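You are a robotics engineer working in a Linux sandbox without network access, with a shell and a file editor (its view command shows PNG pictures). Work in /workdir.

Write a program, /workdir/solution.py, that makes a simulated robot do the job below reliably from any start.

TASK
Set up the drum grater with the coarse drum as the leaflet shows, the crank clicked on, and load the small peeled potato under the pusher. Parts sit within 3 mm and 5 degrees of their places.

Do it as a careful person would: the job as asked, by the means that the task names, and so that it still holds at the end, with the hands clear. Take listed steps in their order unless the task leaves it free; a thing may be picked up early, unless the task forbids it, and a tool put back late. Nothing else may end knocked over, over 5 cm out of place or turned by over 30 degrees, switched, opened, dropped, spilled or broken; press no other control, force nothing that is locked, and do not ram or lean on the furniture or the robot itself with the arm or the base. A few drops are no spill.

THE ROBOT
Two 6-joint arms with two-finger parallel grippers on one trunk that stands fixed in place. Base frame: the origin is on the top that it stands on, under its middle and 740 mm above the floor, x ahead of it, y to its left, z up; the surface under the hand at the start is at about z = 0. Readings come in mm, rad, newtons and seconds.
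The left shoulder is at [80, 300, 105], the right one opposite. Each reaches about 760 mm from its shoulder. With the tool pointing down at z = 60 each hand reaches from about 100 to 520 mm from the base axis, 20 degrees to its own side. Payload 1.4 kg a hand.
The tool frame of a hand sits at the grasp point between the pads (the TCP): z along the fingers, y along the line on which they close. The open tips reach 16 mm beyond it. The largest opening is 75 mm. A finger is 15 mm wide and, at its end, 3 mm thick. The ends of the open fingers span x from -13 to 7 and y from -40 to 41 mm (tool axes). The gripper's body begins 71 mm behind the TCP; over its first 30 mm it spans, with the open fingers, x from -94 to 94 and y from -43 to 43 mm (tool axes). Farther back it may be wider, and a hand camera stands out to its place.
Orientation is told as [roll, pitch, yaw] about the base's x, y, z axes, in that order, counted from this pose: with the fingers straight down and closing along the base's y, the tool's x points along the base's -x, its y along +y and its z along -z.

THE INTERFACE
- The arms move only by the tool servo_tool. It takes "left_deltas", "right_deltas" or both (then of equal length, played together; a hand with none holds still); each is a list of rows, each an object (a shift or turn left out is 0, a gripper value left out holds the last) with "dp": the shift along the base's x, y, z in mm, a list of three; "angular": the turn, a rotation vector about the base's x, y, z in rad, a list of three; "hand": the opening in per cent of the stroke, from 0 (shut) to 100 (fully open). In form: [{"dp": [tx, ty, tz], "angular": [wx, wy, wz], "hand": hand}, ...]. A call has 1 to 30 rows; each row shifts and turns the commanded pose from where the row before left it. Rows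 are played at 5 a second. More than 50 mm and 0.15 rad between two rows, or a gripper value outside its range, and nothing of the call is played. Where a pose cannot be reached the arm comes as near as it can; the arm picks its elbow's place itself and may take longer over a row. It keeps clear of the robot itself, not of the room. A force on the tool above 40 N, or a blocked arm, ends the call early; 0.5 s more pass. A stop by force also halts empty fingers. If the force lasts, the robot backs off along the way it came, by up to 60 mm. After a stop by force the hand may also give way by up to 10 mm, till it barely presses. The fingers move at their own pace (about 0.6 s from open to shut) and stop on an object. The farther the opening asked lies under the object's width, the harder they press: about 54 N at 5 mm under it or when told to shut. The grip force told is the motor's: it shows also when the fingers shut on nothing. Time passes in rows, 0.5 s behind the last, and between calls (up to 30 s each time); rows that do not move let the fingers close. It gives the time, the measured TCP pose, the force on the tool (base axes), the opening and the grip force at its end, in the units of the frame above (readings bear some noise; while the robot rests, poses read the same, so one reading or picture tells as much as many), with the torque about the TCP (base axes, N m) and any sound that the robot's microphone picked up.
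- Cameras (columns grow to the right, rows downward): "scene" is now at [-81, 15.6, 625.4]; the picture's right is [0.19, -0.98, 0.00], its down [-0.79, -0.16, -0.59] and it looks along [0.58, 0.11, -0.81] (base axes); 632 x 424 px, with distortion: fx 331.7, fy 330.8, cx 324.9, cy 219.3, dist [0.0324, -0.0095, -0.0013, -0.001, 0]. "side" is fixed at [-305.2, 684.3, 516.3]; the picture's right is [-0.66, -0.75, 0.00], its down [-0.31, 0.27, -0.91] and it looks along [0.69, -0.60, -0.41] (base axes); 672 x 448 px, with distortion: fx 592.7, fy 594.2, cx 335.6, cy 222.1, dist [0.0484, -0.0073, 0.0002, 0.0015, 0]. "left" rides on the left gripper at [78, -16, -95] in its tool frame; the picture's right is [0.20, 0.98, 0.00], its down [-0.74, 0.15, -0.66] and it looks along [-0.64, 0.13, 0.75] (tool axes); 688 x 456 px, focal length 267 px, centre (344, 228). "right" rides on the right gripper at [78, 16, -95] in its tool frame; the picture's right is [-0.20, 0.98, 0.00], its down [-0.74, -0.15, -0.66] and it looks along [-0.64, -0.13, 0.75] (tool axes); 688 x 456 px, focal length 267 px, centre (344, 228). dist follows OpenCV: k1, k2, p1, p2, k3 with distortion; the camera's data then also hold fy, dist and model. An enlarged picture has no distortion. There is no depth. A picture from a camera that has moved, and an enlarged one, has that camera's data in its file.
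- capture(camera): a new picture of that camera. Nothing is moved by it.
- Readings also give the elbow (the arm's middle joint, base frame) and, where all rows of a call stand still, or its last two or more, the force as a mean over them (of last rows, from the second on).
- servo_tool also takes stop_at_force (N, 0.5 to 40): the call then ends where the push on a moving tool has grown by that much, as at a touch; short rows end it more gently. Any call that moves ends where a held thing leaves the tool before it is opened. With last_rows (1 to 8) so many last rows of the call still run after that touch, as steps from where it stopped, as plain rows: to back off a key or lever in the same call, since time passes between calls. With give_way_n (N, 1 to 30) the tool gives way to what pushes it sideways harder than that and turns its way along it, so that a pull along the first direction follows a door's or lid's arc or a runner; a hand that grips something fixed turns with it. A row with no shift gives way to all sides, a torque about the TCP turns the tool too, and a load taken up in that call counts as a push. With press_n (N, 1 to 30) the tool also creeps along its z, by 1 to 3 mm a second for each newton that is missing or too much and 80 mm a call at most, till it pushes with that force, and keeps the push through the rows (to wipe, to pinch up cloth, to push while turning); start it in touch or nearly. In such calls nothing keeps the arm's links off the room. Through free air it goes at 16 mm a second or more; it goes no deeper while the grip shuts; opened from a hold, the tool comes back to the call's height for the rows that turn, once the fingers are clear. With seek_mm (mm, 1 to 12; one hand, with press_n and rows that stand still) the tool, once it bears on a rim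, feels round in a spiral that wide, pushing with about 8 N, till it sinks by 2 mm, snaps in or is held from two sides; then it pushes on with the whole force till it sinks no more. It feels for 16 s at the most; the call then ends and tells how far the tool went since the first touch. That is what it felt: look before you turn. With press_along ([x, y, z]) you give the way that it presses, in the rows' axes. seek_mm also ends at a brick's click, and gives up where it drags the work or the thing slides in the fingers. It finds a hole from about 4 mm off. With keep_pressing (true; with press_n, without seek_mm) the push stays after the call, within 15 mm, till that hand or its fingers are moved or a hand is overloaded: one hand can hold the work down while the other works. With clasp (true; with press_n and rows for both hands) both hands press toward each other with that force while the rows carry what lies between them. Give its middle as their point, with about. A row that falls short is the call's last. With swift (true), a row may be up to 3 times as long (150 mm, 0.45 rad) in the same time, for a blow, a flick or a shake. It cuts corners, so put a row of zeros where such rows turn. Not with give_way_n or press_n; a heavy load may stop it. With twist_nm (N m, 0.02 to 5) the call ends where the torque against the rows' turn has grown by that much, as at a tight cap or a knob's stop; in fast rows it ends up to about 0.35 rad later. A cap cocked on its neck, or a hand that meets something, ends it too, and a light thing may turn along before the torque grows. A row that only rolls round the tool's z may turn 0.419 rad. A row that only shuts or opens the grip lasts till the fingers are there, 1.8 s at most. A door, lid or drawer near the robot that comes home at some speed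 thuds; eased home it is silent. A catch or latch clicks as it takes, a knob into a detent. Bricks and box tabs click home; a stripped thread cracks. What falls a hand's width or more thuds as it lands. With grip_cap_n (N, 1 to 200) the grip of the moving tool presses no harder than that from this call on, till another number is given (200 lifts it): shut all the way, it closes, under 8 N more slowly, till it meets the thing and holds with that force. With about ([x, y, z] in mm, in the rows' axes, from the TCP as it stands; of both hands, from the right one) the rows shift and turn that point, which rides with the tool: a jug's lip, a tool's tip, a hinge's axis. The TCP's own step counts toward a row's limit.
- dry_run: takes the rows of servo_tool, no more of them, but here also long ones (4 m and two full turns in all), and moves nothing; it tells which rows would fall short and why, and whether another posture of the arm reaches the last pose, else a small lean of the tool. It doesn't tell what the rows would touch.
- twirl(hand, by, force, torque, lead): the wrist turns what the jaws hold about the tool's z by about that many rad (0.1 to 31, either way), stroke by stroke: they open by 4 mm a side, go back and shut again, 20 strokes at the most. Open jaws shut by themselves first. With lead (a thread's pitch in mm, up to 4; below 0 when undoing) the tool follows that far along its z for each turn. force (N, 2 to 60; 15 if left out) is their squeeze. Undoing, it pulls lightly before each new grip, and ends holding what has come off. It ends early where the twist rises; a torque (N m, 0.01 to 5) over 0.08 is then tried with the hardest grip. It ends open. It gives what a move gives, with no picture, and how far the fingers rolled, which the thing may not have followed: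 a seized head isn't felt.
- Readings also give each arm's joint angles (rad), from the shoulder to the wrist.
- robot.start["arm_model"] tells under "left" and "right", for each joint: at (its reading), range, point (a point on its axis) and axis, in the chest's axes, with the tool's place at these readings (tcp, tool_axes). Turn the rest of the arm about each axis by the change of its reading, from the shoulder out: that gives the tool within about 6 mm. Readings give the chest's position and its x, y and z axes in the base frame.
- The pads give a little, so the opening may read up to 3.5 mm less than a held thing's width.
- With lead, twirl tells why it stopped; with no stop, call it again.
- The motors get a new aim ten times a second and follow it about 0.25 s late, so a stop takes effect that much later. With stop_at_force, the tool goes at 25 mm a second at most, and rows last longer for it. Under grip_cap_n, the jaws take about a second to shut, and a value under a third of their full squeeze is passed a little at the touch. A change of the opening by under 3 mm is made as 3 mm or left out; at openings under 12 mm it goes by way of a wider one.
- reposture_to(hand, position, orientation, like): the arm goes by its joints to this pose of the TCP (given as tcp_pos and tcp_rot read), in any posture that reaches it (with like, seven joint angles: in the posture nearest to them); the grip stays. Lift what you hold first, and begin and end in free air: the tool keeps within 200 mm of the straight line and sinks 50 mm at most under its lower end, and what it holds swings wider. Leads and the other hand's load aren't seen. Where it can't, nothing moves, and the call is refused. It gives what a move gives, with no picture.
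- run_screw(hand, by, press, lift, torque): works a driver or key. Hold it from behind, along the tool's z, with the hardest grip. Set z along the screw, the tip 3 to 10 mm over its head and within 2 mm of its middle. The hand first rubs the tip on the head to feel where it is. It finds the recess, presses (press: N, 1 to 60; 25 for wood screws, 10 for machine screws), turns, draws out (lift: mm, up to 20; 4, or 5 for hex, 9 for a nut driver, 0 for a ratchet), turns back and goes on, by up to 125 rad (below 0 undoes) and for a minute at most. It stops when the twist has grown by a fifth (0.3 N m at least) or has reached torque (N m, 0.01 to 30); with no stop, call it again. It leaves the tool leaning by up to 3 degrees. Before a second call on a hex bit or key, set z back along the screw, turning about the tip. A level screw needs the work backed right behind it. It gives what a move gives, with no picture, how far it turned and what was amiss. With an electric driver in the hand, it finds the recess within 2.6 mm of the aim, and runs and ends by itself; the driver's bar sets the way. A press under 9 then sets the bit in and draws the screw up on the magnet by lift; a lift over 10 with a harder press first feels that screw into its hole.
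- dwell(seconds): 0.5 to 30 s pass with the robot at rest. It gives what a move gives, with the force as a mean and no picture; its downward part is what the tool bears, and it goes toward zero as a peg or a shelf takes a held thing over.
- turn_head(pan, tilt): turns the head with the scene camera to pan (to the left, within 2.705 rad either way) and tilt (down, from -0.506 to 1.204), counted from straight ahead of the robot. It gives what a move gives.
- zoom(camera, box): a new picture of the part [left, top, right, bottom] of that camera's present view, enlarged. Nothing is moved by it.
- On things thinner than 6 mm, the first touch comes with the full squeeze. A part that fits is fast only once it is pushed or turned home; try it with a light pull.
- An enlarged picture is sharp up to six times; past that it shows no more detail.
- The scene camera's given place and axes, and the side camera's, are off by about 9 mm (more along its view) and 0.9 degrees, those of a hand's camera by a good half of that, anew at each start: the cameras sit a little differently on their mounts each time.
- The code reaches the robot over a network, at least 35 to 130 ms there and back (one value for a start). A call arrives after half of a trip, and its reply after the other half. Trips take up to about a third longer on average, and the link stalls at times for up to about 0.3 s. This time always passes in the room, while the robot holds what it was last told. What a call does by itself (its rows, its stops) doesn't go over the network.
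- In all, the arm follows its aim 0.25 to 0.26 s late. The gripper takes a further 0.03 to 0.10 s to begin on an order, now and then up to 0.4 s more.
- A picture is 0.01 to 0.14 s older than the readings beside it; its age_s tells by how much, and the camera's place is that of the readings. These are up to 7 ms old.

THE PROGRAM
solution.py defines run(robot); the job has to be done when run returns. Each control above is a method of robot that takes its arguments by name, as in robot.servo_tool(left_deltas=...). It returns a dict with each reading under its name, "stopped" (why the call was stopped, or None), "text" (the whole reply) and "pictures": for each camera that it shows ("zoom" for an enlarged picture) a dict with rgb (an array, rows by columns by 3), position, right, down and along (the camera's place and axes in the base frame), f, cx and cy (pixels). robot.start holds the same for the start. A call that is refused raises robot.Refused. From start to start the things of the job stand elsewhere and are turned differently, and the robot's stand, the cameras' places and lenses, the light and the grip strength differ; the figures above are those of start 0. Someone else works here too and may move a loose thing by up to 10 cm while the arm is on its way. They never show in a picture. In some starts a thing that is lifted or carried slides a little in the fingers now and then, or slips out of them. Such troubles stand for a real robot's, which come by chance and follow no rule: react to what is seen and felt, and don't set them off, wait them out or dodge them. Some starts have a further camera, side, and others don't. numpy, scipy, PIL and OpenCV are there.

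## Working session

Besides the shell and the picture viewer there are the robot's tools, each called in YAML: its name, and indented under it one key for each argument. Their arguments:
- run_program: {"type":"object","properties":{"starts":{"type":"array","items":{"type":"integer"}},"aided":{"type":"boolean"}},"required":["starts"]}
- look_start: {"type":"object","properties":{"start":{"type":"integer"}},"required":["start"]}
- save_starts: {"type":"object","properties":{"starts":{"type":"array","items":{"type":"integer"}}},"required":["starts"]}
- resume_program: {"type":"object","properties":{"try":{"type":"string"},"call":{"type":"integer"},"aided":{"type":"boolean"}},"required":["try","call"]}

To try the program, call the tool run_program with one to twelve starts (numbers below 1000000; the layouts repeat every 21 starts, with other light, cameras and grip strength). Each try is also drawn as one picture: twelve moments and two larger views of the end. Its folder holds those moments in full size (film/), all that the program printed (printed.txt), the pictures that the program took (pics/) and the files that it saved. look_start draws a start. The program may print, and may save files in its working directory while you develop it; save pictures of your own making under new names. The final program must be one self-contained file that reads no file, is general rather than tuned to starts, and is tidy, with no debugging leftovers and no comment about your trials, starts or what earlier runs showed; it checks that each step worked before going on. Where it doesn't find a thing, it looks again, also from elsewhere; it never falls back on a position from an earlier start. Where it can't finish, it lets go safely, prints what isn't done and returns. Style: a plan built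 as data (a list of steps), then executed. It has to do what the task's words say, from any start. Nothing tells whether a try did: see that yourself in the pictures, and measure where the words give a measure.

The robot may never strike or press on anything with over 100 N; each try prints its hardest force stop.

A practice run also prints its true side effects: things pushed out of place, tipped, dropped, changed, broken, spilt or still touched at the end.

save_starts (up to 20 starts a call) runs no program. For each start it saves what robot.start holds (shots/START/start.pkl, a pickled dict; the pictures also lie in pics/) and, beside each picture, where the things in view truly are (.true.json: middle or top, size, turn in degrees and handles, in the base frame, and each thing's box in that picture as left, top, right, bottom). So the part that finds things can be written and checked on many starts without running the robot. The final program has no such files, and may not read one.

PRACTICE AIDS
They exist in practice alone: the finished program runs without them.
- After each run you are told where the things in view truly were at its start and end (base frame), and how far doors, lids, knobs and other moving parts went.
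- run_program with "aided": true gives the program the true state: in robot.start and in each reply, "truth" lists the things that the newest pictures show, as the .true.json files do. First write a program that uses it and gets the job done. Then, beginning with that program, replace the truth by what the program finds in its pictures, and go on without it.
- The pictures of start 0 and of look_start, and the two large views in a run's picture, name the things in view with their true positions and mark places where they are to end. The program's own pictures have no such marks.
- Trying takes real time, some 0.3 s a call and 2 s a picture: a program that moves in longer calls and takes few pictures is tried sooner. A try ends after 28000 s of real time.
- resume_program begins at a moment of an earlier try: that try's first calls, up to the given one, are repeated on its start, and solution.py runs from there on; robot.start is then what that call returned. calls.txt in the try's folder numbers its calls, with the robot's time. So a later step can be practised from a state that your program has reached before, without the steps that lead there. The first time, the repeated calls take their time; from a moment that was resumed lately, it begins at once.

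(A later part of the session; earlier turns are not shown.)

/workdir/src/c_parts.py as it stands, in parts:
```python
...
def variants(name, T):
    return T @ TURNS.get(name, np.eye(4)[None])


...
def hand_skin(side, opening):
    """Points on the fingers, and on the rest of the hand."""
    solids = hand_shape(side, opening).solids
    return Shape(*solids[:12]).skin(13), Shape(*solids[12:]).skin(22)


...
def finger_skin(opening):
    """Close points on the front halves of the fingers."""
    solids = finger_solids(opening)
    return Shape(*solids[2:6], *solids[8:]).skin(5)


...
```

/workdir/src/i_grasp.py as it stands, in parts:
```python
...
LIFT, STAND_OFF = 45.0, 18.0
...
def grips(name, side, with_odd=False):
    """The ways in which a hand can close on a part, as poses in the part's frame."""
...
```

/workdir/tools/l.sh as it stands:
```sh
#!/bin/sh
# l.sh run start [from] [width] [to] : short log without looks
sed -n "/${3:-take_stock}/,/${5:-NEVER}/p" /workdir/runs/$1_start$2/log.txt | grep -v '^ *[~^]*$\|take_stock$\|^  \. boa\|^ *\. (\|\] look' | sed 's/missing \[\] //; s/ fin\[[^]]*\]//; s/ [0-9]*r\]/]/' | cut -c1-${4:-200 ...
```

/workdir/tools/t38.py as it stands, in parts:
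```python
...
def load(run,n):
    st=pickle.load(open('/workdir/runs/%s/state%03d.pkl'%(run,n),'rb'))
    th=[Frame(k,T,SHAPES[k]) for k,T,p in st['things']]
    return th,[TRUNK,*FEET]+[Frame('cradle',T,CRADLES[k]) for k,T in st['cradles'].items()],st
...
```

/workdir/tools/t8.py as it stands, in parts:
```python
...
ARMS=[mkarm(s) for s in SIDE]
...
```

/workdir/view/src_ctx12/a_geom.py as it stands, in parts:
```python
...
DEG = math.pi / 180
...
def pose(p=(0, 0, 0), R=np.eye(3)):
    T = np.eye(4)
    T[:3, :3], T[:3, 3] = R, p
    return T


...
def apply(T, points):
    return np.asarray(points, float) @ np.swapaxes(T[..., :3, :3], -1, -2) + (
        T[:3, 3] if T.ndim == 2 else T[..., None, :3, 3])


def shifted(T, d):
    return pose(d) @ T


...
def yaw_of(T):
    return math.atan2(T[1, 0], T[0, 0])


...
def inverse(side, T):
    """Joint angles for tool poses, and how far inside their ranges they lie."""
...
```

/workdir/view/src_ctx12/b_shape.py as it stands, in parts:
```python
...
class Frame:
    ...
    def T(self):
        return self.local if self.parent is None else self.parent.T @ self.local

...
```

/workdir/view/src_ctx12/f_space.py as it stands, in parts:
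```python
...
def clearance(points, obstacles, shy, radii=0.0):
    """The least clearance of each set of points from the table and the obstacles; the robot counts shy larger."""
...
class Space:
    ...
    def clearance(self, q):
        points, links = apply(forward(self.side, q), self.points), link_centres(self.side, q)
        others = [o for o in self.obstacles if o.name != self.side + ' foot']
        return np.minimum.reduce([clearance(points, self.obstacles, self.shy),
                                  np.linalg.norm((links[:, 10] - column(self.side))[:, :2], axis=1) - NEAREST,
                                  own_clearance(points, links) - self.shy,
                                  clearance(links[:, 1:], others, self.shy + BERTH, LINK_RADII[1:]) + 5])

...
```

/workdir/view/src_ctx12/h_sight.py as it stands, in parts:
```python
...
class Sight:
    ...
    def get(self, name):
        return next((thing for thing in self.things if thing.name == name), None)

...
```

run_program:
  starts: [66,67,68,69,70]

```text
start 66: the simulator could not run this start; take another

start 67: the program ran to its end; ended at 533 s after 342 calls; force stops 0; side effects: none; picture: runs/038_start67/film.png
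truly, at the start (base frame, mm): drum grater base middle [367.0, 35.0, 52.0], turned -25.0 degrees; small steel bowl middle [389.0, 344.0, 35.0], turned -89.0 degrees; grater housing middle [418.0, -161.0, 88.0], turned 37.0 degrees; locking pin middle [286.0, -154.0, 31.0], turned -85.0 degrees; coarse grating drum middle [288.0, 213.0, 41.0], turned 91.0 degrees; small peeled potato middle [279.0, 340.0, 31.0], turned -69.0 degrees; potato pusher middle [414.0, -313.0, 47.0], turned 120.0 degrees; grater crank middle [306.0, -276.0, 21.0], turned 1.0 degrees; fine grating drum middle [393.0, 214.0, 41.0], turned 91.0 degrees; drum board middle [342.0, 271.0, 12.0], turned -89.0 degrees; housing board middle [359.0, -216.0, 13.0], turned -89.0 degrees; drum grater leaflet middle [613.0, 292.0, 133.0], turned -90.0 degrees; sev press leaflet middle [607.0, -173.0, 133.0], turned -90.0 degrees; orange napkin middle [324.0, 519.0, 17.0], its own corners [[425.0, 587.0, 1.0], [378.0, 512.0, 1.0], [258.0, 431.0, 1.0], [213.0, 533.0, 1.0]], 28% lying open
truly, at the end (base frame, mm): drum grater base middle [330.0, 29.0, 52.0], turned -90.0 degrees; small steel bowl middle [331.0, 65.0, 38.0], turned -66.0 degrees; grater housing middle [466.0, -244.0, 41.0], turned 13.0 degrees; locking pin middle [286.0, -154.0, 31.0], turned -84.0 degrees; coarse grating drum middle [288.0, 213.0, 41.0], turned 91.0 degrees; small peeled potato middle [279.0, 340.0, 31.0], turned -69.0 degrees; potato pusher middle [415.0, -313.0, 47.0], turned 120.0 degrees; grater crank middle [307.0, -275.0, 21.0], turned 1.0 degrees; orange napkin middle [324.0, 519.0, 17.0], its own corners [[425.0, 587.0, 1.0], [378.0, 512.0, 1.0], [258.0, 431.0, 1.0], [213.0, 533.0, 1.0]], 28% lying open
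Trouble: a move ended early: stopped in row 11 (right hand): the held thing left the tool; the commanded pose is now the measured one.
Trouble: no hand gets at the housing.
Trouble: no hand gets at the housing.
Trouble: no hand gets at the housing.
Trouble: no hand gets at the housing.
Trouble: no hand gets at the housing.
Trouble: no hand gets at the housing.
Trouble: no hand gets at the housing.
Trouble: no hand gets at the housing.
Not done: set the housing on the post.
Not done: press the housing down.
Not done: start the pin in its hole.
Not done: push the pin home.
Not done: slide the coarse drum in.
Not done: push the drum home.
Not done: push the crank on the shaft.
Not done: click the crank home.
Not done: hang the crank straight down.
Not done: load the potato.
Not done: set the pusher in the hopper.
Not done: ease the pusher down on the potato.

start 68: the program ran to its end; ended at 1814 s after 1516 calls; force stops 0; side effects: none; picture: runs/038_start68/film.png
truly, at the start (base frame, mm): drum grater base middle [255.0, -127.0, 52.0], turned -95.0 degrees; small steel bowl middle [356.0, 196.0, 35.0], turned -90.0 degrees; grater housing middle [340.0, -342.0, 88.0], turned 136.0 degrees; locking pin middle [237.0, -315.0, 31.0], turned -87.0 degrees; coarse grating drum middle [253.0, 66.0, 41.0], turned 90.0 degrees; small peeled potato middle [201.0, 166.0, 31.0], turned 178.0 degrees; potato pusher middle [216.0, -534.0, 42.0], turned 56.0 degrees; grater crank middle [254.0, -438.0, 21.0], turned 0.0 degrees; orange napkin middle [274.0, 369.0, 17.0], its own corners [[375.0, 437.0, 1.0], [328.0, 362.0, 1.0], [208.0, 280.0, 1.0], [163.0, 383.0, 1.0]], 28% lying open; sev press leaflet middle [557.0, -323.0, 133.0], turned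 -90.0 degrees; housing board middle [308.0, -380.0, 13.0], turned -90.0 degrees; drum grater leaflet middle [562.0, 147.0, 133.0], turned -94.0 degrees; drum board middle [308.0, 124.0, 12.0], turned -90.0 degrees; fine grating drum middle [358.0, 66.0, 41.0], turned 90.0 degrees
truly, at the end (base frame, mm): drum grater base middle [273.0, -128.0, 52.0], turned -91.0 degrees; small steel bowl middle [275.0, -93.0, 38.0], turned -87.0 degrees; grater housing middle [273.0, -172.0, 158.0], turned -90.0 degrees; locking pin middle [268.0, -173.0, 91.0], turned -90.0 degrees; coarse grating drum middle [273.0, -176.0, 141.0], turned -179.0 degrees; small peeled potato middle [271.0, -174.0, 188.0], turned 128.0 degrees; potato pusher middle [274.0, -172.0, 245.0], turned 90.0 degrees; grater crank middle [275.0, -242.0, 116.0], turned -11.0 degrees; orange napkin middle [274.0, 369.0, 17.0], its own corners [[375.0, 437.0, 1.0], [328.0, 362.0, 1.0], [208.0, 280.0, 1.0], [163.0, 383.0, 1.0]], 28% lying open; housing board middle [308.0, -380.0, 13.0], turned -90.0 degrees
Trouble: a move ended early: stopped in row 8 (right hand): the held thing left the tool; the commanded pose is now the measured one.
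Trouble: a move ended early: stopped in row 10 (right hand): the held thing left the tool; the commanded pose is now the measured one.
Trouble: a move ended early: stopped in row 10 (right hand): the held thing left the tool; the commanded pose is now the measured one.
Trouble: a move ended early: stopped in row 8 (right hand): the held thing left the tool; the commanded pose is now the measured one.
Trouble: the pusher does not go in.

start 69: the program ran to its end; ended at 1391 s after 1020 calls; force stops 0; side effects: none; picture: runs/038_start69/film.png
truly, at the start (base frame, mm): drum grater base middle [280.0, -124.0, 52.0], turned -87.0 degrees; small steel bowl middle [356.0, 196.0, 35.0], turned -90.0 degrees; grater housing middle [414.0, -216.0, 31.0], turned 15.0 degrees; locking pin middle [232.0, -330.0, 31.0], turned -88.0 degrees; coarse grating drum middle [253.0, 66.0, 41.0], turned 90.0 degrees; small peeled potato middle [163.0, 200.0, 21.0], turned 114.0 degrees; potato pusher middle [388.0, -474.0, 47.0], turned 162.0 degrees; grater crank middle [247.0, -453.0, 21.0], turned -1.0 degrees; orange napkin middle [274.0, 369.0, 17.0], its own corners [[375.0, 437.0, 1.0], [328.0, 362.0, 1.0], [208.0, 280.0, 1.0], [163.0, 383.0, 1.0]], 28% lying open; sev press leaflet middle [584.0, -326.0, 133.0], turned -90.0 degrees; housing board middle [302.0, -396.0, 13.0], turned -91.0 degrees; drum grater leaflet middle [558.0, 183.0, 133.0], turned -87.0 degrees; drum board middle [308.0, 124.0, 12.0], turned -90.0 degrees; fine grating drum middle [358.0, 66.0, 41.0], turned 90.0 degrees
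truly, at the end (base frame, mm): drum grater base middle [280.0, -124.0, 52.0], turned -87.0 degrees; small steel bowl middle [278.0, -89.0, 38.0], turned -71.0 degrees; grater housing middle [282.0, -169.0, 158.0], turned -87.0 degrees; locking pin middle [277.0, -170.0, 91.0], turned -87.0 degrees; coarse grating drum middle [282.0, -172.0, 141.0], turned -176.0 degrees; small peeled potato middle [281.0, -166.0, 189.0], turned 41.0 degrees; potato pusher middle [282.0, -171.0, 246.0], turned -87.0 degrees; grater crank middle [285.0, -238.0, 115.0], turned -171.0 degrees; orange napkin middle [274.0, 369.0, 17.0], its own corners [[375.0, 436.0, 1.0], [328.0, 362.0, 1.0], [208.0, 280.0, 1.0], [163.0, 383.0, 1.0]], 28% lying open; housing board middle [302.0, -396.0, 13.0], turned -91.0 degrees
Trouble: the housing lies askew in the fingers.
Trouble: the housing is not where it was.
Trouble: the housing is not where it was.
Trouble: the crank is not where it was.

start 70: the program ran to its end; ended at 1260 s after 941 calls; force stops 0; side effects: none; picture: runs/038_start70/film.png
truly, at the start (base frame, mm): drum grater base middle [278.0, -137.0, 52.0], turned -85.0 degrees; small steel bowl middle [348.0, 187.0, 35.0], turned -93.0 degrees; grater housing middle [374.0, -311.0, 88.0], turned 89.0 degrees; locking pin middle [248.0, -330.0, 31.0], turned -87.0 degrees; coarse grating drum middle [239.0, 63.0, 41.0], turned 88.0 degrees; small peeled potato middle [193.0, 194.0, 31.0], turned -108.0 degrees; potato pusher middle [355.0, -462.0, 47.0], turned 12.0 degrees; grater crank middle [265.0, -452.0, 21.0], turned 0.0 degrees; orange napkin middle [274.0, 369.0, 17.0], its own corners [[375.0, 437.0, 1.0], [328.0, 362.0, 1.0],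 [208.0, 281.0, 1.0], [163.0, 383.0, 1.0]], 28% lying open; drum grater leaflet middle [532.0, 157.0, 133.0], turned -91.0 degrees; drum board middle [296.0, 118.0, 12.0], turned -93.0 degrees; fine grating drum middle [344.0, 58.0, 41.0], turned 88.0 degrees; housing board middle [319.0, -394.0, 13.0], turned -90.0 degrees
truly, at the end (base frame, mm): drum grater base middle [278.0, -137.0, 52.0], turned -85.0 degrees; small steel bowl middle [275.0, -102.0, 38.0], turned -77.0 degrees; grater housing middle [282.0, -181.0, 158.0], turned -86.0 degrees; locking pin middle [277.0, -183.0, 91.0], turned -85.0 degrees; coarse grating drum middle [283.0, -185.0, 141.0], turned -176.0 degrees; small peeled potato middle [282.0, -181.0, 188.0], turned -151.0 degrees; potato pusher middle [281.0, -183.0, 245.0], turned 94.0 degrees; grater crank middle [285.0, -251.0, 116.0], turned -164.0 degrees; orange napkin middle [274.0, 369.0, 17.0], its own corners [[375.0, 437.0, 1.0], [328.0, 362.0, 1.0], [208.0, 281.0, 1.0], [163.0, 383.0, 1.0]], 28% lying open; housing board middle [319.0, -394.0, 13.0], turned -90.0 degrees
```

```bash
cd /workdir; ls runs/038_start67 | head -80; cd tools; ./l.sh 038 67 | cut -c1-400 | tail -70
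```

```text
calls.txt
film
film.png
log.txt
look002.pkl
look003.pkl
look004.pkl
look005.pkl
look006.pkl
look008.pkl
look009.pkl
look010.pkl
look011.pkl
look012.pkl
look013.pkl
look014.pkl
look015.pkl
look016.pkl
look017.pkl
look018.pkl
look020.pkl
look021.pkl
look022.pkl
look023.pkl
look024.pkl
look025.pkl
look026.pkl
look027.pkl
look028.pkl
look029.pkl
look031.pkl
look032.pkl
look033.pkl
look034.pkl
pics
printed.txt
solution.py
state001.pkl
state002.pkl
state003.pkl
state004.pkl
state005.pkl
state006.pkl
state007.pkl
state008.pkl
state009.pkl
state010.pkl
state011.pkl
state012.pkl
state013.pkl
state014.pkl
state015.pkl
state016.pkl
state017.pkl
state018.pkl
state019.pkl
state020.pkl
state021.pkl
state022.pkl
state023.pkl
state024.pkl
state025.pkl
state026.pkl
state027.pkl
state028.pkl
state029.pkl
state030.pkl
state031.pkl
state032.pkl
state033.pkl
state034.pkl
state035.pkl
state036.pkl
state037.pkl
state038.pkl
state039.pkl
state040.pkl
state041.pkl
state042.pkl
state043.pkl
  [25 14s] survey 1 bas[368,36,52] hou[418,-161,88] bow[390,345,34] dru[288,214,39] pus[414,-314,47] pot[278,340,32] cra[307,-276,21] pin[286,-153,32]
[25 14s] set_base base
  . opening 47.7 [-8. -3. -1.][-1. -0. 52.] [-14.  -7.  -2.][-2. -1. 66.] [-8. -3. -2.][-3. -1. 20.] [-4.  1. -2.][  -3.   -1. -135.] [ 1.  2. -1.][  -3.   -0. -241.] [ 3.  2. -0.][  -3.   -0. -324.] 
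  [65 101s] let_go left
  [83 120s] survey 7 bas[330,29,52] hou[418,-161,88] bow[390,345,34] dru[288,214,39] pus[414,-314,47] pot[278,340,32] cra[307,-276,21] pin[286,-153,32]
[83 120s] fit bowl
  . [1.3 1.3 1.4 1.4]
  [83 120s] pick left bowl grip([48.  0. 36.] w2 back62)
    . opening 4.8
  . seat 1.4
  [116 157s] insert left
    . off 0.7 0.4 (1.0) (1.2) (1.0) (0.8) (0.7)
    . off 1.8 0.5 (1.9) (1.7) (1.3) (0.8) (0.9) (0.7)
    . off 0.1 0.8 7.1~0.1/0/-0 5.4~1.8/0/0 4.2~2.9/0/2 4.5~2.9/1/1 4.2~2.7/2/3 4.0~2.4/2/6 left 3.7
  [148 191s] let_go left base
  [165 207s] survey 19 bas[331,29,52] hou[418,-161,88] bow<0.0 4.0> dru[288,214,39] pus[414,-314,47] pot[278,340,32] cra[307,-276,21] pin[286,-153,32]
[165 207s] fit bowl
  . [1.4 1.4 1.3 1.3]
  [165 207s] pick right bowl grip([48.  0. 36.] w2 back62)
    . opening 4.8
  . seat 1.3
  [187 243s] insert right
    . off 0.4 0.5 (1.7) (0.7)
    . off 1.3 0.5 (1.4) (2.3 F2) (0.6)
    . off 0.6 0.7 6.1~0.6/0/2 1.4~1.1/0/3 0.9~0.8/1/3 0.7~1.1/2/4 left -0.2
  [207 260s] let_go right base
  [225 280s] survey 30 bas[331,29,52] hou[418,-161,88] bow<0.0 0.7> dru[288,214,39] pus[414,-314,47] pot[278,340,32] cra[307,-276,21] pin[286,-153,32]
[225 280s] fit housing
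  . [ 1.2  1.2 20.9  inf]
  [225 280s] pick right housing grip([  0.   0. 140.] w54 back70)
    . alike 7:1
    . alike 9:1
    . opening 53.6 <<247 stopped in row 11 (right hand): the held thing left the tool; the commanded pose is now the measured one>>
    [247 336s] TROUBLE a move ended early: stopped in row 11 (right hand): the held thing left the tool; the commanded pose is now the measured one
  [247 336s] withdraw right
    . opening 0.0
  [262 349s] survey 35 bas[330,29,52] bow<0.0 0.7> dru[288,214,39] pus[414,-314,47] pot[278,340,32] cra[307,-276,21] pin[286,-153,32] hou[466,-244,41]
[262 349s] fit housing
  . [inf inf inf inf] [inf inf inf inf] [inf inf inf inf]
  [262 349s] TROUBLE no hand gets at the housing
  [272 349s] survey 36 bas[331,29,52] bow<0.0 0.6> dru[288,214,39] pus[414,-314,47] pot[278,340,32] cra[307,-276,21] pin[286,-153,32] hou[466,-244,41]
[272 349s] fit housing
  . [inf inf inf inf] [inf inf inf inf] [inf inf inf inf]
  [272 349s] TROUBLE no hand gets at the housing
  [282 349s] survey 37 bas[331,29,52] bow<0.0 0.6> dru[288,214,39] pus[414,-314,47] pot[278,340,32] cra[307,-276,21] pin[286,-153,32] hou[466,-244,41]
[282 349s] fit housing
  . [inf inf inf inf] [inf inf inf inf] [inf inf inf inf]
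  [282 349s] TROUBLE no hand gets at the housing
  [292 349s] survey 38 bas[331,29,52] bow<0.0 0.6> dru[288,214,39] pus[414,-314,47] pot[278,340,32] cra[307,-276,21] pin[286,-153,32] hou[466,-244,41]
[292 349s] fit housing
  . [inf inf inf inf] [inf inf inf inf] [inf inf inf inf]
  [292 349s] TROUBLE no hand gets at the housing
  [302 349s] survey 39 bas[331,29,52] bow<0.0 0.6> dru[288,214,39] pus[414,-314,47] pot[278,340,32] cra[307,-276,21] pin[286,-153,32] hou[466,-244,41]
[302 349s] fit housing
  . [inf inf inf inf] [inf inf inf inf] [inf inf inf inf]
  [302 349s] TROUBLE no hand gets at the housing
  [312 349s] survey 40 bas[331,29,52] bow<0.0 0.6> dru[288,214,39] pus[414,-314,47] pot[278,340,32] cra[307,-276,21] pin[286,-153,32] hou[466,-244,41]
[312 349s] fit housing
  . [inf inf inf inf] [inf inf inf inf] [inf inf inf inf]
  [312 349s] TROUBLE no hand gets at the housing
  [322 349s] survey 41 bas[331,29,52] bow<0.0 0.6> dru[288,214,39] pus[414,-314,47] pot[278,340,32] cra[307,-276,21] pin[286,-153,32] hou[466,-244,41]
[322 349s] fit housing
  . [inf inf inf inf] [inf inf inf inf] [inf inf inf inf]
  [322 349s] TROUBLE no hand gets at the housing
  [332 349s] survey 42 bas[331,29,52] bow<0.0 0.6> dru[288,214,39] pus[414,-314,47] pot[278,340,32] cra[307,-276,21] pin[286,-153,32] hou[466,-244,41]
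[332 349s] fit housing
  . [inf inf inf inf] [inf inf inf inf] [inf inf inf inf]
  [332 349s] TROUBLE no hand gets at the housing
  [342 349s] survey 43 bas[331,29,52] bow<0.0 0.6> dru[288,214,39] pus[414,-314,47] pot[278,340,32] cra[307,-276,21] pin[286,-153,32] hou[466,-244,41]
[342 349s] end MB 577 cpu 300
```

View /workdir/runs/038_start67/film.png

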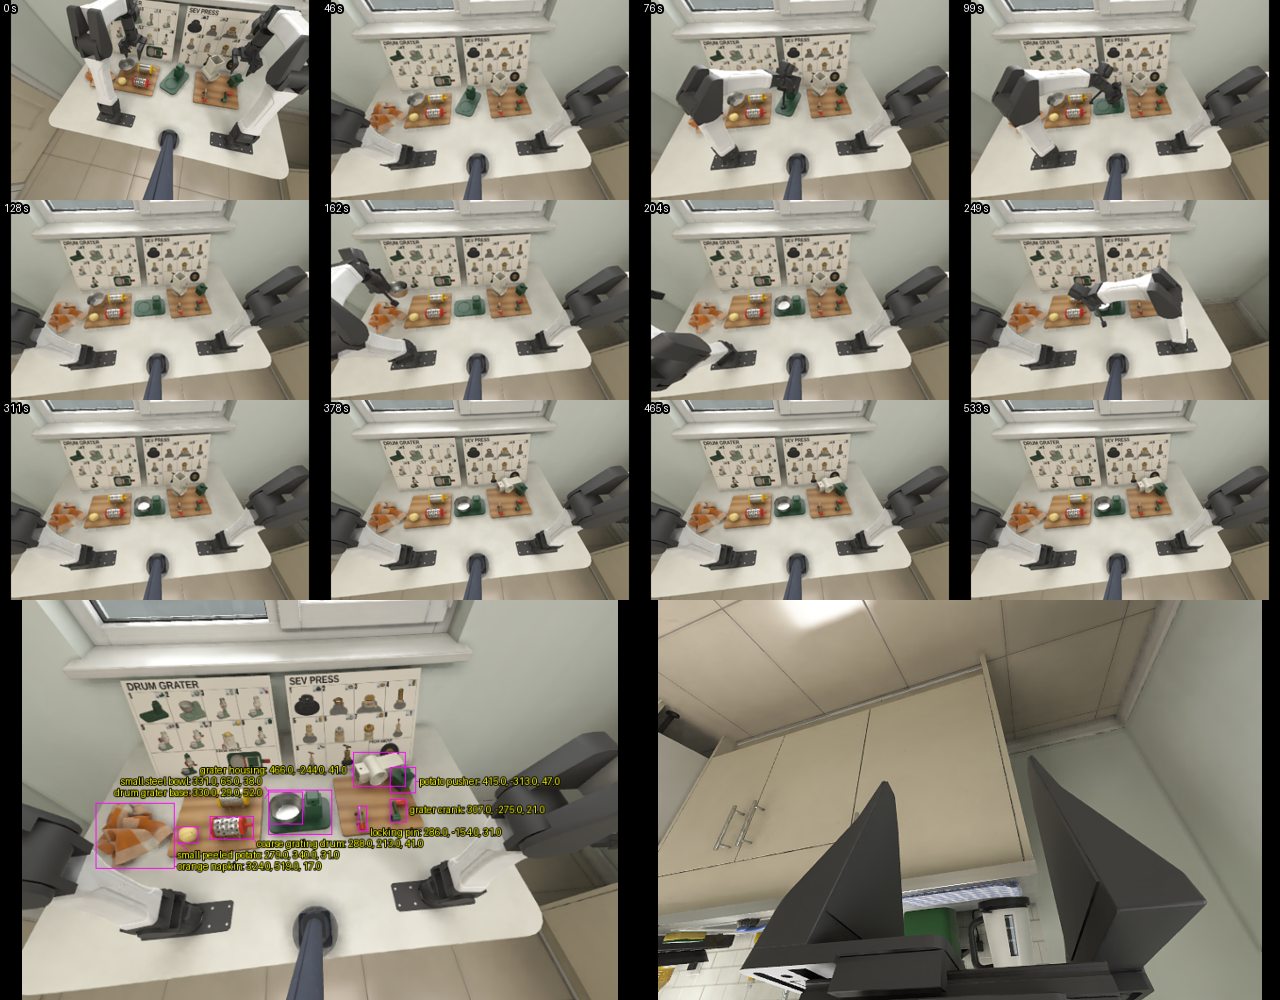

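```bash
cd /workdir; ls runs/038_start67 | tail -60 | tr '\n' ' '; cat tools/ss.py; cat tools/t36.py; cat src/a_geom.py | sed -n 70,172p
```

```text
v008_left.jpg v008_scene.jpg v009_left.jpg v009_scene.jpg v010_left.jpg v010_scene.jpg v011_left.jpg v011_scene.jpg v012_left.jpg v012_scene.jpg v013_left.jpg v013_scene.jpg v014_left.jpg v014_scene.jpg v015_left.jpg v015_scene.jpg v016_left.jpg v016_scene.jpg v017_left.jpg v017_scene.jpg v018_left.jpg v018_scene.jpg v019_survey.jpg v020_right.jpg v020_scene.jpg v021_right.jpg v021_scene.jpg v022_right.jpg v023_right.jpg v023_scene.jpg v024_right.jpg v024_scene.jpg v025_right.jpg v025_scene.jpg v026_right.jpg v026_scene.jpg v027_right.jpg v027_scene.jpg v028_right.jpg v028_scene.jpg v029_right.jpg v029_scene.jpg v030_survey.jpg v031_right.jpg v031_scene.jpg v032_right.jpg v032_scene.jpg v033_right.jpg v033_scene.jpg v034_right.jpg v034_scene.jpg v035_survey.jpg v036_survey.jpg v037_survey.jpg v038_survey.jpg v039_survey.jpg v040_survey.jpg v041_survey.jpg v042_survey.jpg v043_survey.jpg # offline search: python ss.py part RUN_startN:stateN ...   (the survey or seek that ended at that state)
from t8 import *
import json,glob
from mont import mont
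def pictures(run):
    calls=[l.split() for l in open('/workdir/runs/%s/calls.txt'%run) if l[0].isdigit()]
    files=sorted([f for f in glob.glob('/workdir/runs/%s/pics/*.png'%run) if '/000_' not in f],key=lambda f:int(f.split('/')[-1].split('_')[0]))
    return [(int(c[0]),c[3],f) for c,f in zip([c for c in calls if c[3] in('capture','zoom')],files)]
def pic(f):
    d=json.load(open(f[:-3]+'json')); d['rgb']=cv2.imread(f)[...,::-1].copy(); return d
def setup(run,n):
    st=pickle.load(open('/workdir/runs/%s/state%03d.pkl'%(run,n),'rb')); P=[p for p in pictures(run) if p[0]<=st['call']]
    k=max(i for i,p in enumerate(P) if p[1]=='capture'); name=P[k][2].split('_')[-1][:-4]
    S=Sight.__new__(Sight); S.things=[Frame(a,T,SHAPES[a]) for a,T,p in st['things']]
    for t,(a,T,p) in zip(S.things,st['things']):
        if p and not p.endswith('hand'): t.attach(S[p],T)
    S.plates=[Frame(s+' plate',pose(column(s)*[1,1,0]),SHAPES['plate']) for s in SIDE]; S.arms=ARMS; S.cradles={}; S.refuted=[]
    for a in ARMS:
        q,a.opening,C,_=st['arms'][a.side]; a.read=q; a.errors*=0; a.lash*=0; a.modes=error_modes(a.side,q); a.place(); a.camera.local=inv(a.hand.T)@C
    S.head=Frame('scene',st['head']); S.head.slack=st['head_slack']
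    cam=S.head if name=='scene' else [a for a in ARMS if a.side==name][0].camera
    whole=View(cam,pic(P[k][2])); size=3 if name=='scene' else 2
    return S,View(cam,stitch(whole,[pic(p[2]) for p in P[k+1:k+1+size*size]],size),whole.white)
if __name__=='__main__':
  ims=[]; lab=[]
  for arg in sys.argv[1:]:
    name,run,n=arg.split(':'); S,view=setup(run,int(n)); old=S.get(name); t0=time.time()
    if old: S.forget(old)
    if view.camera is not S.head and not os.environ.get('NOCAL'):
        h=view.camera.parent; known=[t for t in S.things if t.name not in ROUGHNESS]
        for t in known: loosen(t,level_slack(1.5,0.5))
        fit,_=match([{f:f.slack for f in (h,*known)}],S.scenery(),[view],[],known)
        print('  cal',' '.join('%s%d'%(t.name[:3],100*s) for (_,t),s in fit.support.items()),np.round(fit.u[:6],1))
    th=Frame(name,shape=SHAPES[name]); ok=S.search(th,view)
    print(arg,view.camera.name,'was',old and np.round(old.centre),'now',ok and (np.round(th.centre),np.round(th.T[2,:3],2),round(th.support,2)),'%.0fs'%(time.time()-t0),flush=True)
    im=view.rgb[...,::-1].copy()
    if ok:
        for p in Trace(view,th,S.scenery(),200).pixels: cv2.circle(im,tuple(np.rint(p*16).astype(int).tolist()),8,(255,0,255),-1,cv2.LINE_AA,4)
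        c=np.clip(view.project(th.centre).astype(int)-(140,110),0,view.size-(280,220)); im=im[c[1]:c[1]+220,c[0]:c[0]+280]
    else: im=cv2.resize(im,(280,220),interpolation=cv2.INTER_AREA)
    ims.append(im); lab.append(arg[-12:])
  mont(ims,'/workdir/view/%s.jpg'%os.environ.get('O','a'),min(5,len(ims)),1.2,lab)
# first surveys again, from scratch for the parts; then a second instance of each (false finds)
from ss import *
for run in sys.argv[1:]:
    S,view=setup(run,1); old={t.name:t for t in S.things if t.name in PARTS}; S.things=[t for t in S.things if t.name in FLAT]; out=[]; t0=time.time()
    for name in PARTS:
        th=Frame(name,shape=SHAPES[name]); ok=S.search(th,view)
        if ok: S.ground(th)
        if ok and name in old:
            d=np.linalg.norm(th.centre-old[name].centre); a=np.degrees(np.arccos(np.clip(max((variants(name,th.T)[:,:3,:3]*old[name].T[:3,:3]).sum((1,2))/2-0.5),-1,1)))
            out.append('%s%d'%(name[:3],100*th.support)+('(!%.0fmm %.0fdeg)'%(d,a) if d>4 or a>10 and name!='potato' else ''))
        else: out.append('%s:%s/%s'%(name[:3],ok,name in old))
    t1=time.time(); out.append('| FP')
    for name in ('drum','pusher','potato','crank','pin','bowl'):
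        th=Frame(name,shape=SHAPES[name])
        if S.search(th,view): S.things.remove(th); out.append('%s%d%s'%(name[:3],100*th.support,np.round(th.centre).astype(int).tolist()))
    print(run,*out,'%.0fs %.0fs'%(t1-t0,time.time()-t1),flush=True)
def shifted(T, d):
    return pose(d) @ T


def nudged(T, step):
    """T shifted by step[:3] and turned by step[3:] about its own origin."""
    return pose(T[:3, 3] + step[:3], rot(step[3:]) @ T[:3, :3])


def step_to(A, B):
    return np.concatenate([B[:3, 3] - A[:3, 3], rotvec(B[:3, :3] @ A[:3, :3].T)])


def gap(A, B):
    step = step_to(A, B)
    return np.linalg.norm(step[:3]), np.linalg.norm(step[3:])


def wrap(angle):
    return (angle + math.pi) % (2 * math.pi) - math.pi


def yaw_of(T):
    return math.atan2(T[1, 0], T[0, 0])


# ----------------------------------------------------------------------------
# Arm kinematics
# ----------------------------------------------------------------------------

SIDE = {'left': 1.0, 'right': -1.0}
OTHER = {'left': 'right', 'right': 'left'}
TOOL_DOWN = np.diag([-1.0, 1.0, -1.0])
UPPER_ARM, FOREARM, FOREARM_BEND, WRIST = 264.0, 252.24, 0.24017, 74.04
TOOL_AHEAD, TOOL_ASIDE = 166.3, 44.0
Q_LOW = np.array([-2.5, -1.536, 0.035, -1.536, -1.536, -2.059])
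Q_HIGH = np.array([2.5, 2.059, 3.054, 1.536, 1.536, 2.059])
NEAREST = 60.0    # any nearer to its column's axis, the wrist leaves the first joint ill defined


def column(side):
    return np.array([60.0, 300 * SIDE[side], 105.0])


def chain(side, q):
    """Points (shoulder, elbow, wrist, wrist end), joint axes and tool pose."""
    q = np.asarray(q, float)
    angle = [q[..., i, None] for i in range(6)]
    out = np.cos(angle[0]) * X + np.sin(angle[0]) * Y
    across = np.cos(angle[0]) * Y - np.sin(angle[0]) * X

    def leaning(a):
        return np.sin(a) * out + np.cos(a) * Z

    pitch = angle[1] + angle[2] + angle[3]
    shoulder = column(side) + 20 * out
    elbow = shoulder + UPPER_ARM * leaning(angle[1])
    wrist = elbow + FOREARM * leaning(angle[1] + angle[2] - FOREARM_BEND)
    end = wrist + WRIST * leaning(pitch)
    z = np.cos(angle[4]) * leaning(pitch) + np.sin(angle[4]) * across
    x0 = leaning(pitch + math.pi / 2)
    x = np.cos(angle[5]) * x0 + np.sin(angle[5]) * np.cross(z, x0)
    T = np.zeros(q.shape[:-1] + (4, 4))
    T[..., :3, :] = np.stack([x, np.cross(z, x), z, end + TOOL_AHEAD * z + TOOL_ASIDE * x], -1)
    T[..., 3, 3] = 1
    return (shoulder, elbow, wrist, end), (Z + 0 * z, across, across, across, -x0, z), T


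def forward(side, q):
    return chain(side, q)[2]


def jacobian(side, q):
    (shoulder, elbow, wrist, end), axes, T = chain(side, q)
    pivots = (column(side), shoulder, elbow, wrist, end, end)
    return np.array([np.concatenate([np.cross(a, T[:3, 3] - p), a]) for a, p in zip(axes, pivots)]).T


def inverse(side, T):
    """Joint angles for tool poses, and how far inside their ranges they lie."""
    x, z = T[..., :3, 0], T[..., :3, 2]
    end = T[..., :3, 3] - TOOL_AHEAD * z - TOOL_ASIDE * x - column(side)
    q1 = np.arctan2(end[..., 1], end[..., 0])
    c, s = np.cos(q1), np.sin(q1)
    pitch = np.arctan2(z[..., 0] * c + z[..., 1] * s, z[..., 2])
    q5 = np.arcsin(np.clip(z[..., 1] * c - z[..., 0] * s, -1, 1))
    r = np.hypot(end[..., 0], end[..., 1]) - 20 - WRIST * np.sin(pitch)
    h = end[..., 2] - WRIST * np.cos(pitch)
    cos_elbow = (r * r + h * h - UPPER_ARM ** 2 - FOREARM ** 2) / (2 * UPPER_ARM * FOREARM)
    bend = np.arccos(np.clip(cos_elbow, -1, 1))
    q2 = np.arctan2(r, h) - np.arctan2(FOREARM * np.sin(bend), UPPER_ARM + FOREARM * np.cos(bend))
    q3 = bend + FOREARM_BEND
    x0 = np.stack([np.cos(pitch) * c, np.cos(pitch) * s, -np.sin(pitch)], -1)
    q6 = np.arctan2((x * np.cross(z, x0)).sum(-1), (x * x0).sum(-1))
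    q = np.stack([q1, q2, q3, wrap(pitch - q2 - q3), q5, q6], -1)
    room = np.minimum(q - Q_LOW, Q_HIGH - q).min(-1)
    folding = (np.hypot(end[..., 0], end[..., 1]) - NEAREST) / 200
    return q, np.minimum.reduce([room, bend - 0.3, 1.4 - np.abs(q5), folding])


def read_pose(reply, side):
    R = Rotation.from_euler('xyz', reply[side + '_tcp_rot']).as_matrix() @ TOOL_DOWN
    return pose(reply[side + '_tcp_pos'], R)
```

```bash
cd /workdir; ls runs/038_start67/film; cat tools/crop.py
```

```text
00_0s.png
01_46s.png
02_76s.png
03_99s.png
04_128s.png
05_162s.png
06_204s.png
07_249s.png
08_311s.png
09_378s.png
10_465s.png
11_533s.png
import sys,cv2,numpy as np
# crop.py out scale file x0 y0 x1 y1 [file x0 y0 x1 y1 ...] with pixel grid labels
out,scale=sys.argv[1],float(sys.argv[2]); a=sys.argv[3:]; ims=[]
for k in range(0,len(a),5):
    im=cv2.imread(a[k]); x0,y0,x1,y1=map(int,a[k+1:k+5])
    c=cv2.resize(im[y0:y1,x0:x1],None,fx=scale,fy=scale,interpolation=cv2.INTER_CUBIC)
    c=np.clip(255*(c/255.)**0.6,0,255).astype(np.uint8)
    for x in range(-(-x0//20)*20,x1,20):
        cv2.line(c,(int((x-x0+.5)*scale),0),(int((x-x0+.5)*scale),8),(255,255,0),1); cv2.putText(c,str(x),(int((x-x0)*scale)-12,20),0,0.4,(255,255,0),1)
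    for y in range(-(-y0//20)*20,y1,20):
        cv2.line(c,(0,int((y-y0+.5)*scale)),(8,int((y-y0+.5)*scale)),(255,255,0),1); cv2.putText(c,str(y),(10,int((y-y0)*scale)+6),0,0.4,(255,255,0),1)
    ims.append(c)
h=max(i.shape[0] for i in ims)
cv2.imwrite(out,np.hstack([np.pad(i,((0,h-i.shape[0]),(0,4),(0,0))) for i in ims]))
```

```bash
cd /workdir/tools; cat > t41.py <<'EOF'
# why no grip: python t41.py RUN state part
from t38 import *
run,n,name=sys.argv[1],int(sys.argv[2]),sys.argv[3]
th,fixed,st=load(run,n); get=lambda k:[t for t in th if t.name==k][0]
t=get(name); print(np.round(t.T,2),np.round(t.centre))
for o in th: print(o.name,np.round(o.T[:3,3]),round(yaw_of(o.T)/DEG),end='; ')
print()
for arm in ARMS:
    obs=[o for o in th if o is not t]+fixed
    ways=grips(name,arm.side,True); P=variants(name,t.T)
    H=P[:,None]@np.array([w.local for w in ways])
    stops=np.array([H,H@np.array([pose(-w.back*Z) for w in ways]),shifted(H,LIFT*Z)])
    q,room=inverse(arm.side,stops); ok=room.min(0)>0.02
    print(arm.side,len(ways),'reach',ok.sum())
    rows=[]
    for i,k in zip(*np.nonzero(ok)):
        w=ways[k]; f,r=hand_skin(arm.side,w.opening); sh=finger_skin(int(w.width))+Z; f=f+Z
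        def worst(S,pts):
            v=[(clearance(apply(S,pts),[],0),'table')]+[(clearance(apply(S,pts)+0*Z,[o],0),o.name) for o in obs]
            return min(v,key=lambda a:a[0])
        c=[worst(stops[0,i,k],r),worst(stops[0,i,k],f),worst(stops[0,i,k],sh),worst(stops[1,i,k],r),worst(stops[1,i,k],f),worst(stops[2,i,k],r)]
        rows.append((min(a for a,_ in c),'pt%s w%d z%s y%s x%s room %.2f '%(np.round(w.point),w.width,np.round(H[i,k,:3,2],1),np.round(H[i,k,:3,1],1),np.round(H[i,k,:3,0],1),room[:,i,k].min())+' '.join('%.0f%s'%(a,b[:4]) for a,b in c)))
    for r in sorted(rows,reverse=True)[:14]: print('  ',r[1])
EOF
OMP_NUM_THREADS=1 python t41.py 038_start67 35 housing; python crop.py ../view/a.jpg 3 ../runs/038_start67/v035_survey.jpg 1000 380 1400 660
```

```text
[[ 9.7000e-01  1.0000e-02  2.2000e-01  4.4949e+02]
 [ 2.2000e-01  1.0000e-02 -9.7000e-01 -1.6794e+02]
 [-1.0000e-02  1.0000e+00  1.0000e-02  4.0670e+01]
 [ 0.0000e+00  0.0000e+00  0.0000e+00  1.0000e+00]] [ 466. -244.   41.]
board [ 359. -218.    0.] 91; board [342. 272.   0.] 90; leaflet [519. 291.  -0.] 0; leaflet [ 513. -172.   -0.] 0; base [330.  29.   0.] -90; fine drum [394. 270.  40.] -88; bowl [331.  65.  14.] -90; drum [288. 268.  39.] -89; pusher [ 415. -314.   10.] 119; potato [278. 340.  32.] 0; crank [ 280. -248.   21.] -88; pin [ 252. -155.   18.] 2; housing [ 449. -168.   41.] 13; 
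left 674 reach 49
   pt[ 0.  0. 16.] w52 z[ 0.5 -0.8 -0.2] y[-0.1  0.2 -1. ] x[-0.8 -0.5 -0.1] room 0.62 -5boar -5boar 1boar 2base 4boar 27base
   pt[ 0.  0. 16.] w52 z[ 0.4 -0.9 -0.2] y[-0.1  0.2 -1. ] x[-0.9 -0.4 -0. ] room 0.65 -4boar -5boar 1boar 1base 7boar 35leaf
   pt[ 0.  0. 16.] w52 z[ 0.2 -0.9 -0.3] y[-0.1  0.2 -1. ] x[-1.  -0.2  0. ] room 0.67 -3boar -5boar 1boar -2base 6boar 16leaf
   pt[ 0.  0. 16.] w52 z[ 1.  -0.3 -0.1] y[-0.1  0.2 -1. ] x[-0.3 -0.9 -0.2] room 0.56 -7tabl -7tabl -4boar -5boar -5boar 27base
   pt[ 0.  0. 16.] w52 z[ 0.9 -0.4 -0.2] y[-0.1  0.2 -1. ] x[-0.5 -0.9 -0.2] room 0.53 -5tabl -5boar -3boar -8base -5boar 9base
   pt[-30.   0.  62.] w66 z[ 0.5 -0.8 -0.2] y[ 0.1 -0.2  1. ] x[0.8 0.5 0.1] room 0.42 -9tabl -7tabl -5boar -5boar -3boar 26pin
   pt[ 0.  0. 16.] w52 z[ 0.2 -0.9 -0.3] y[ 0.1 -0.2  1. ] x[ 1.   0.2 -0. ] room 0.33 -8base -5boar 1boar -10base 6boar 8base
   pt[ 0.  0. 16.] w52 z[ 1.  -0.1 -0.1] y[-0.1  0.2 -1. ] x[-0.1 -1.  -0.2] room 0.35 -10tabl -10tabl -4boar -5tabl -5tabl 25boar
   pt[ 0.  0. 16.] w52 z[ 0.7 -0.7 -0.2] y[-0.1  0.2 -1. ] x[-0.7 -0.7 -0.1] room 0.58 -8base -5boar -0boar -10base 2boar 4base
   pt[-30.   0.  62.] w66 z[ 1.  -0.3 -0.1] y[-0.1  0.2 -1. ] x[-0.3 -0.9 -0.2] room 0.51 -9tabl -11tabl -5boar -3boar -5boar 26boar
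   pt[ 0.  0. 16.] w52 z[ 0.5 -0.8 -0.2] y[ 0.1 -0.2  1. ] x[0.8 0.5 0.1] room 0.40 -5tabl -5boar -2boar -11base -2boar 6pin
   pt[ 0.  0. 16.] w52 z[ 0.  -1.  -0.2] y[-0.1  0.2 -1. ] x[-1.  -0.1  0.1] room 0.47 -12leaf -5boar 0boar -9leaf 6boar 0leaf
   pt[ 0.  0. 16.] w52 z[ 0.7 -0.7 -0.2] y[ 0.1 -0.2  1. ] x[0.7 0.7 0.1] room 0.42 -10tabl -7tabl -5boar -13base -5boar 10pin
   pt[ 0.  0. 16.] w52 z[ 1.   0.1 -0.1] y[-0.1  0.2 -1. ] x[ 0.  -1.  -0.2] room 0.13 -13tabl -13tabl -4boar -10tabl -10tabl 22boar
right 674 reach 42
   pt[  0.   0. 110.] w58 z[ 0.  -0.2 -1. ] y[ 1.   0.2 -0. ] x[-0.2  1.  -0.2] room 0.12 20leaf 0push 3push 45tabl 23push 40leaf
   pt[  0.   0. 140.] w58 z[ 0.1 -0.5 -0.9] y[ 1.   0.2 -0. ] x[-0.2  0.8 -0.5] room 0.14 17push 0push 1push 45tabl 24push 45tabl
   pt[  0.   0. 125.] w58 z[ 0.1 -0.5 -0.9] y[ 1.   0.2 -0. ] x[-0.2  0.8 -0.5] room 0.12 20push -0push 2push 45tabl 30push 45tabl
   pt[  0.   0. 110.] w58 z[-0. -0. -1.] y[ 1.   0.2 -0. ] x[-0.2  1.  -0. ] room 0.10 11leaf -0push 0push 36leaf 18push 31leaf
   pt[  0.   0. 125.] w58 z[-0.   0.2 -1. ] y[-1.  -0.2  0. ] x[ 0.2 -1.  -0.2] room 0.04 24push -0push 0push 45tabl 15push 45tabl
   pt[  0.   0. 140.] w58 z[-0. -0. -1.] y[ 1.   0.2 -0. ] x[-0.2  1.  -0. ] room 0.07 5leaf -0push -0push 31leaf 14push 25leaf
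   pt[  0.   0. 110.] w58 z[ 0.1 -0.3 -0.9] y[ 1.   0.2 -0. ] x[-0.2  0.9 -0.4] room 0.12 24push -1push 5push 45tabl 30push 45tabl
   pt[  0.   0. 125.] w58 z[ 0.1 -0.3 -0.9] y[ 1.   0.2 -0. ] x[-0.2  0.9 -0.4] room 0.14 20push -1push 1push 45tabl 25push 45tabl
   pt[  0.   0. 125.] w58 z[ 0.1 -0.5 -0.9] y[ 1.   0.2 -0. ] x[-0.2  0.8 -0.5] room 0.11 18push -1push 1push 45tabl 30push 44push
   pt[  0.   0. 110.] w58 z[ 0.  -0.2 -1. ] y[ 1.   0.2 -0. ] x[-0.2  1.  -0.2] room 0.13 15push -1push -0push 45tabl 24push 37leaf
   pt[  0.   0. 140.] w58 z[ 0.  -0.2 -1. ] y[ 1.   0.2 -0. ] x[-0.2  1.  -0.2] room 0.12 14leaf -1push -1push 43leaf 16push 34leaf
   pt[  0.   0. 140.] w62 z[-0. -0. -1.] y[ 1. -0. -0.] x[ 0.  1. -0.] room 0.10 24leaf -1push -1push 45tabl 15push 45leaf
   pt[  0.   0. 125.] w58 z[ 0.1 -0.3 -0.9] y[ 1.   0.2 -0. ] x[-0.2  0.9 -0.4] room 0.14 13push -1push -0push 45tabl 26push 42leaf
   pt[  0.   0. 110.] w58 z[-0.   0.2 -1. ] y[ 1.   0.2 -0. ] x[-0.2  1.   0.2] room 0.03 2leaf -2push -0push 25leaf 17push 22leaf
```

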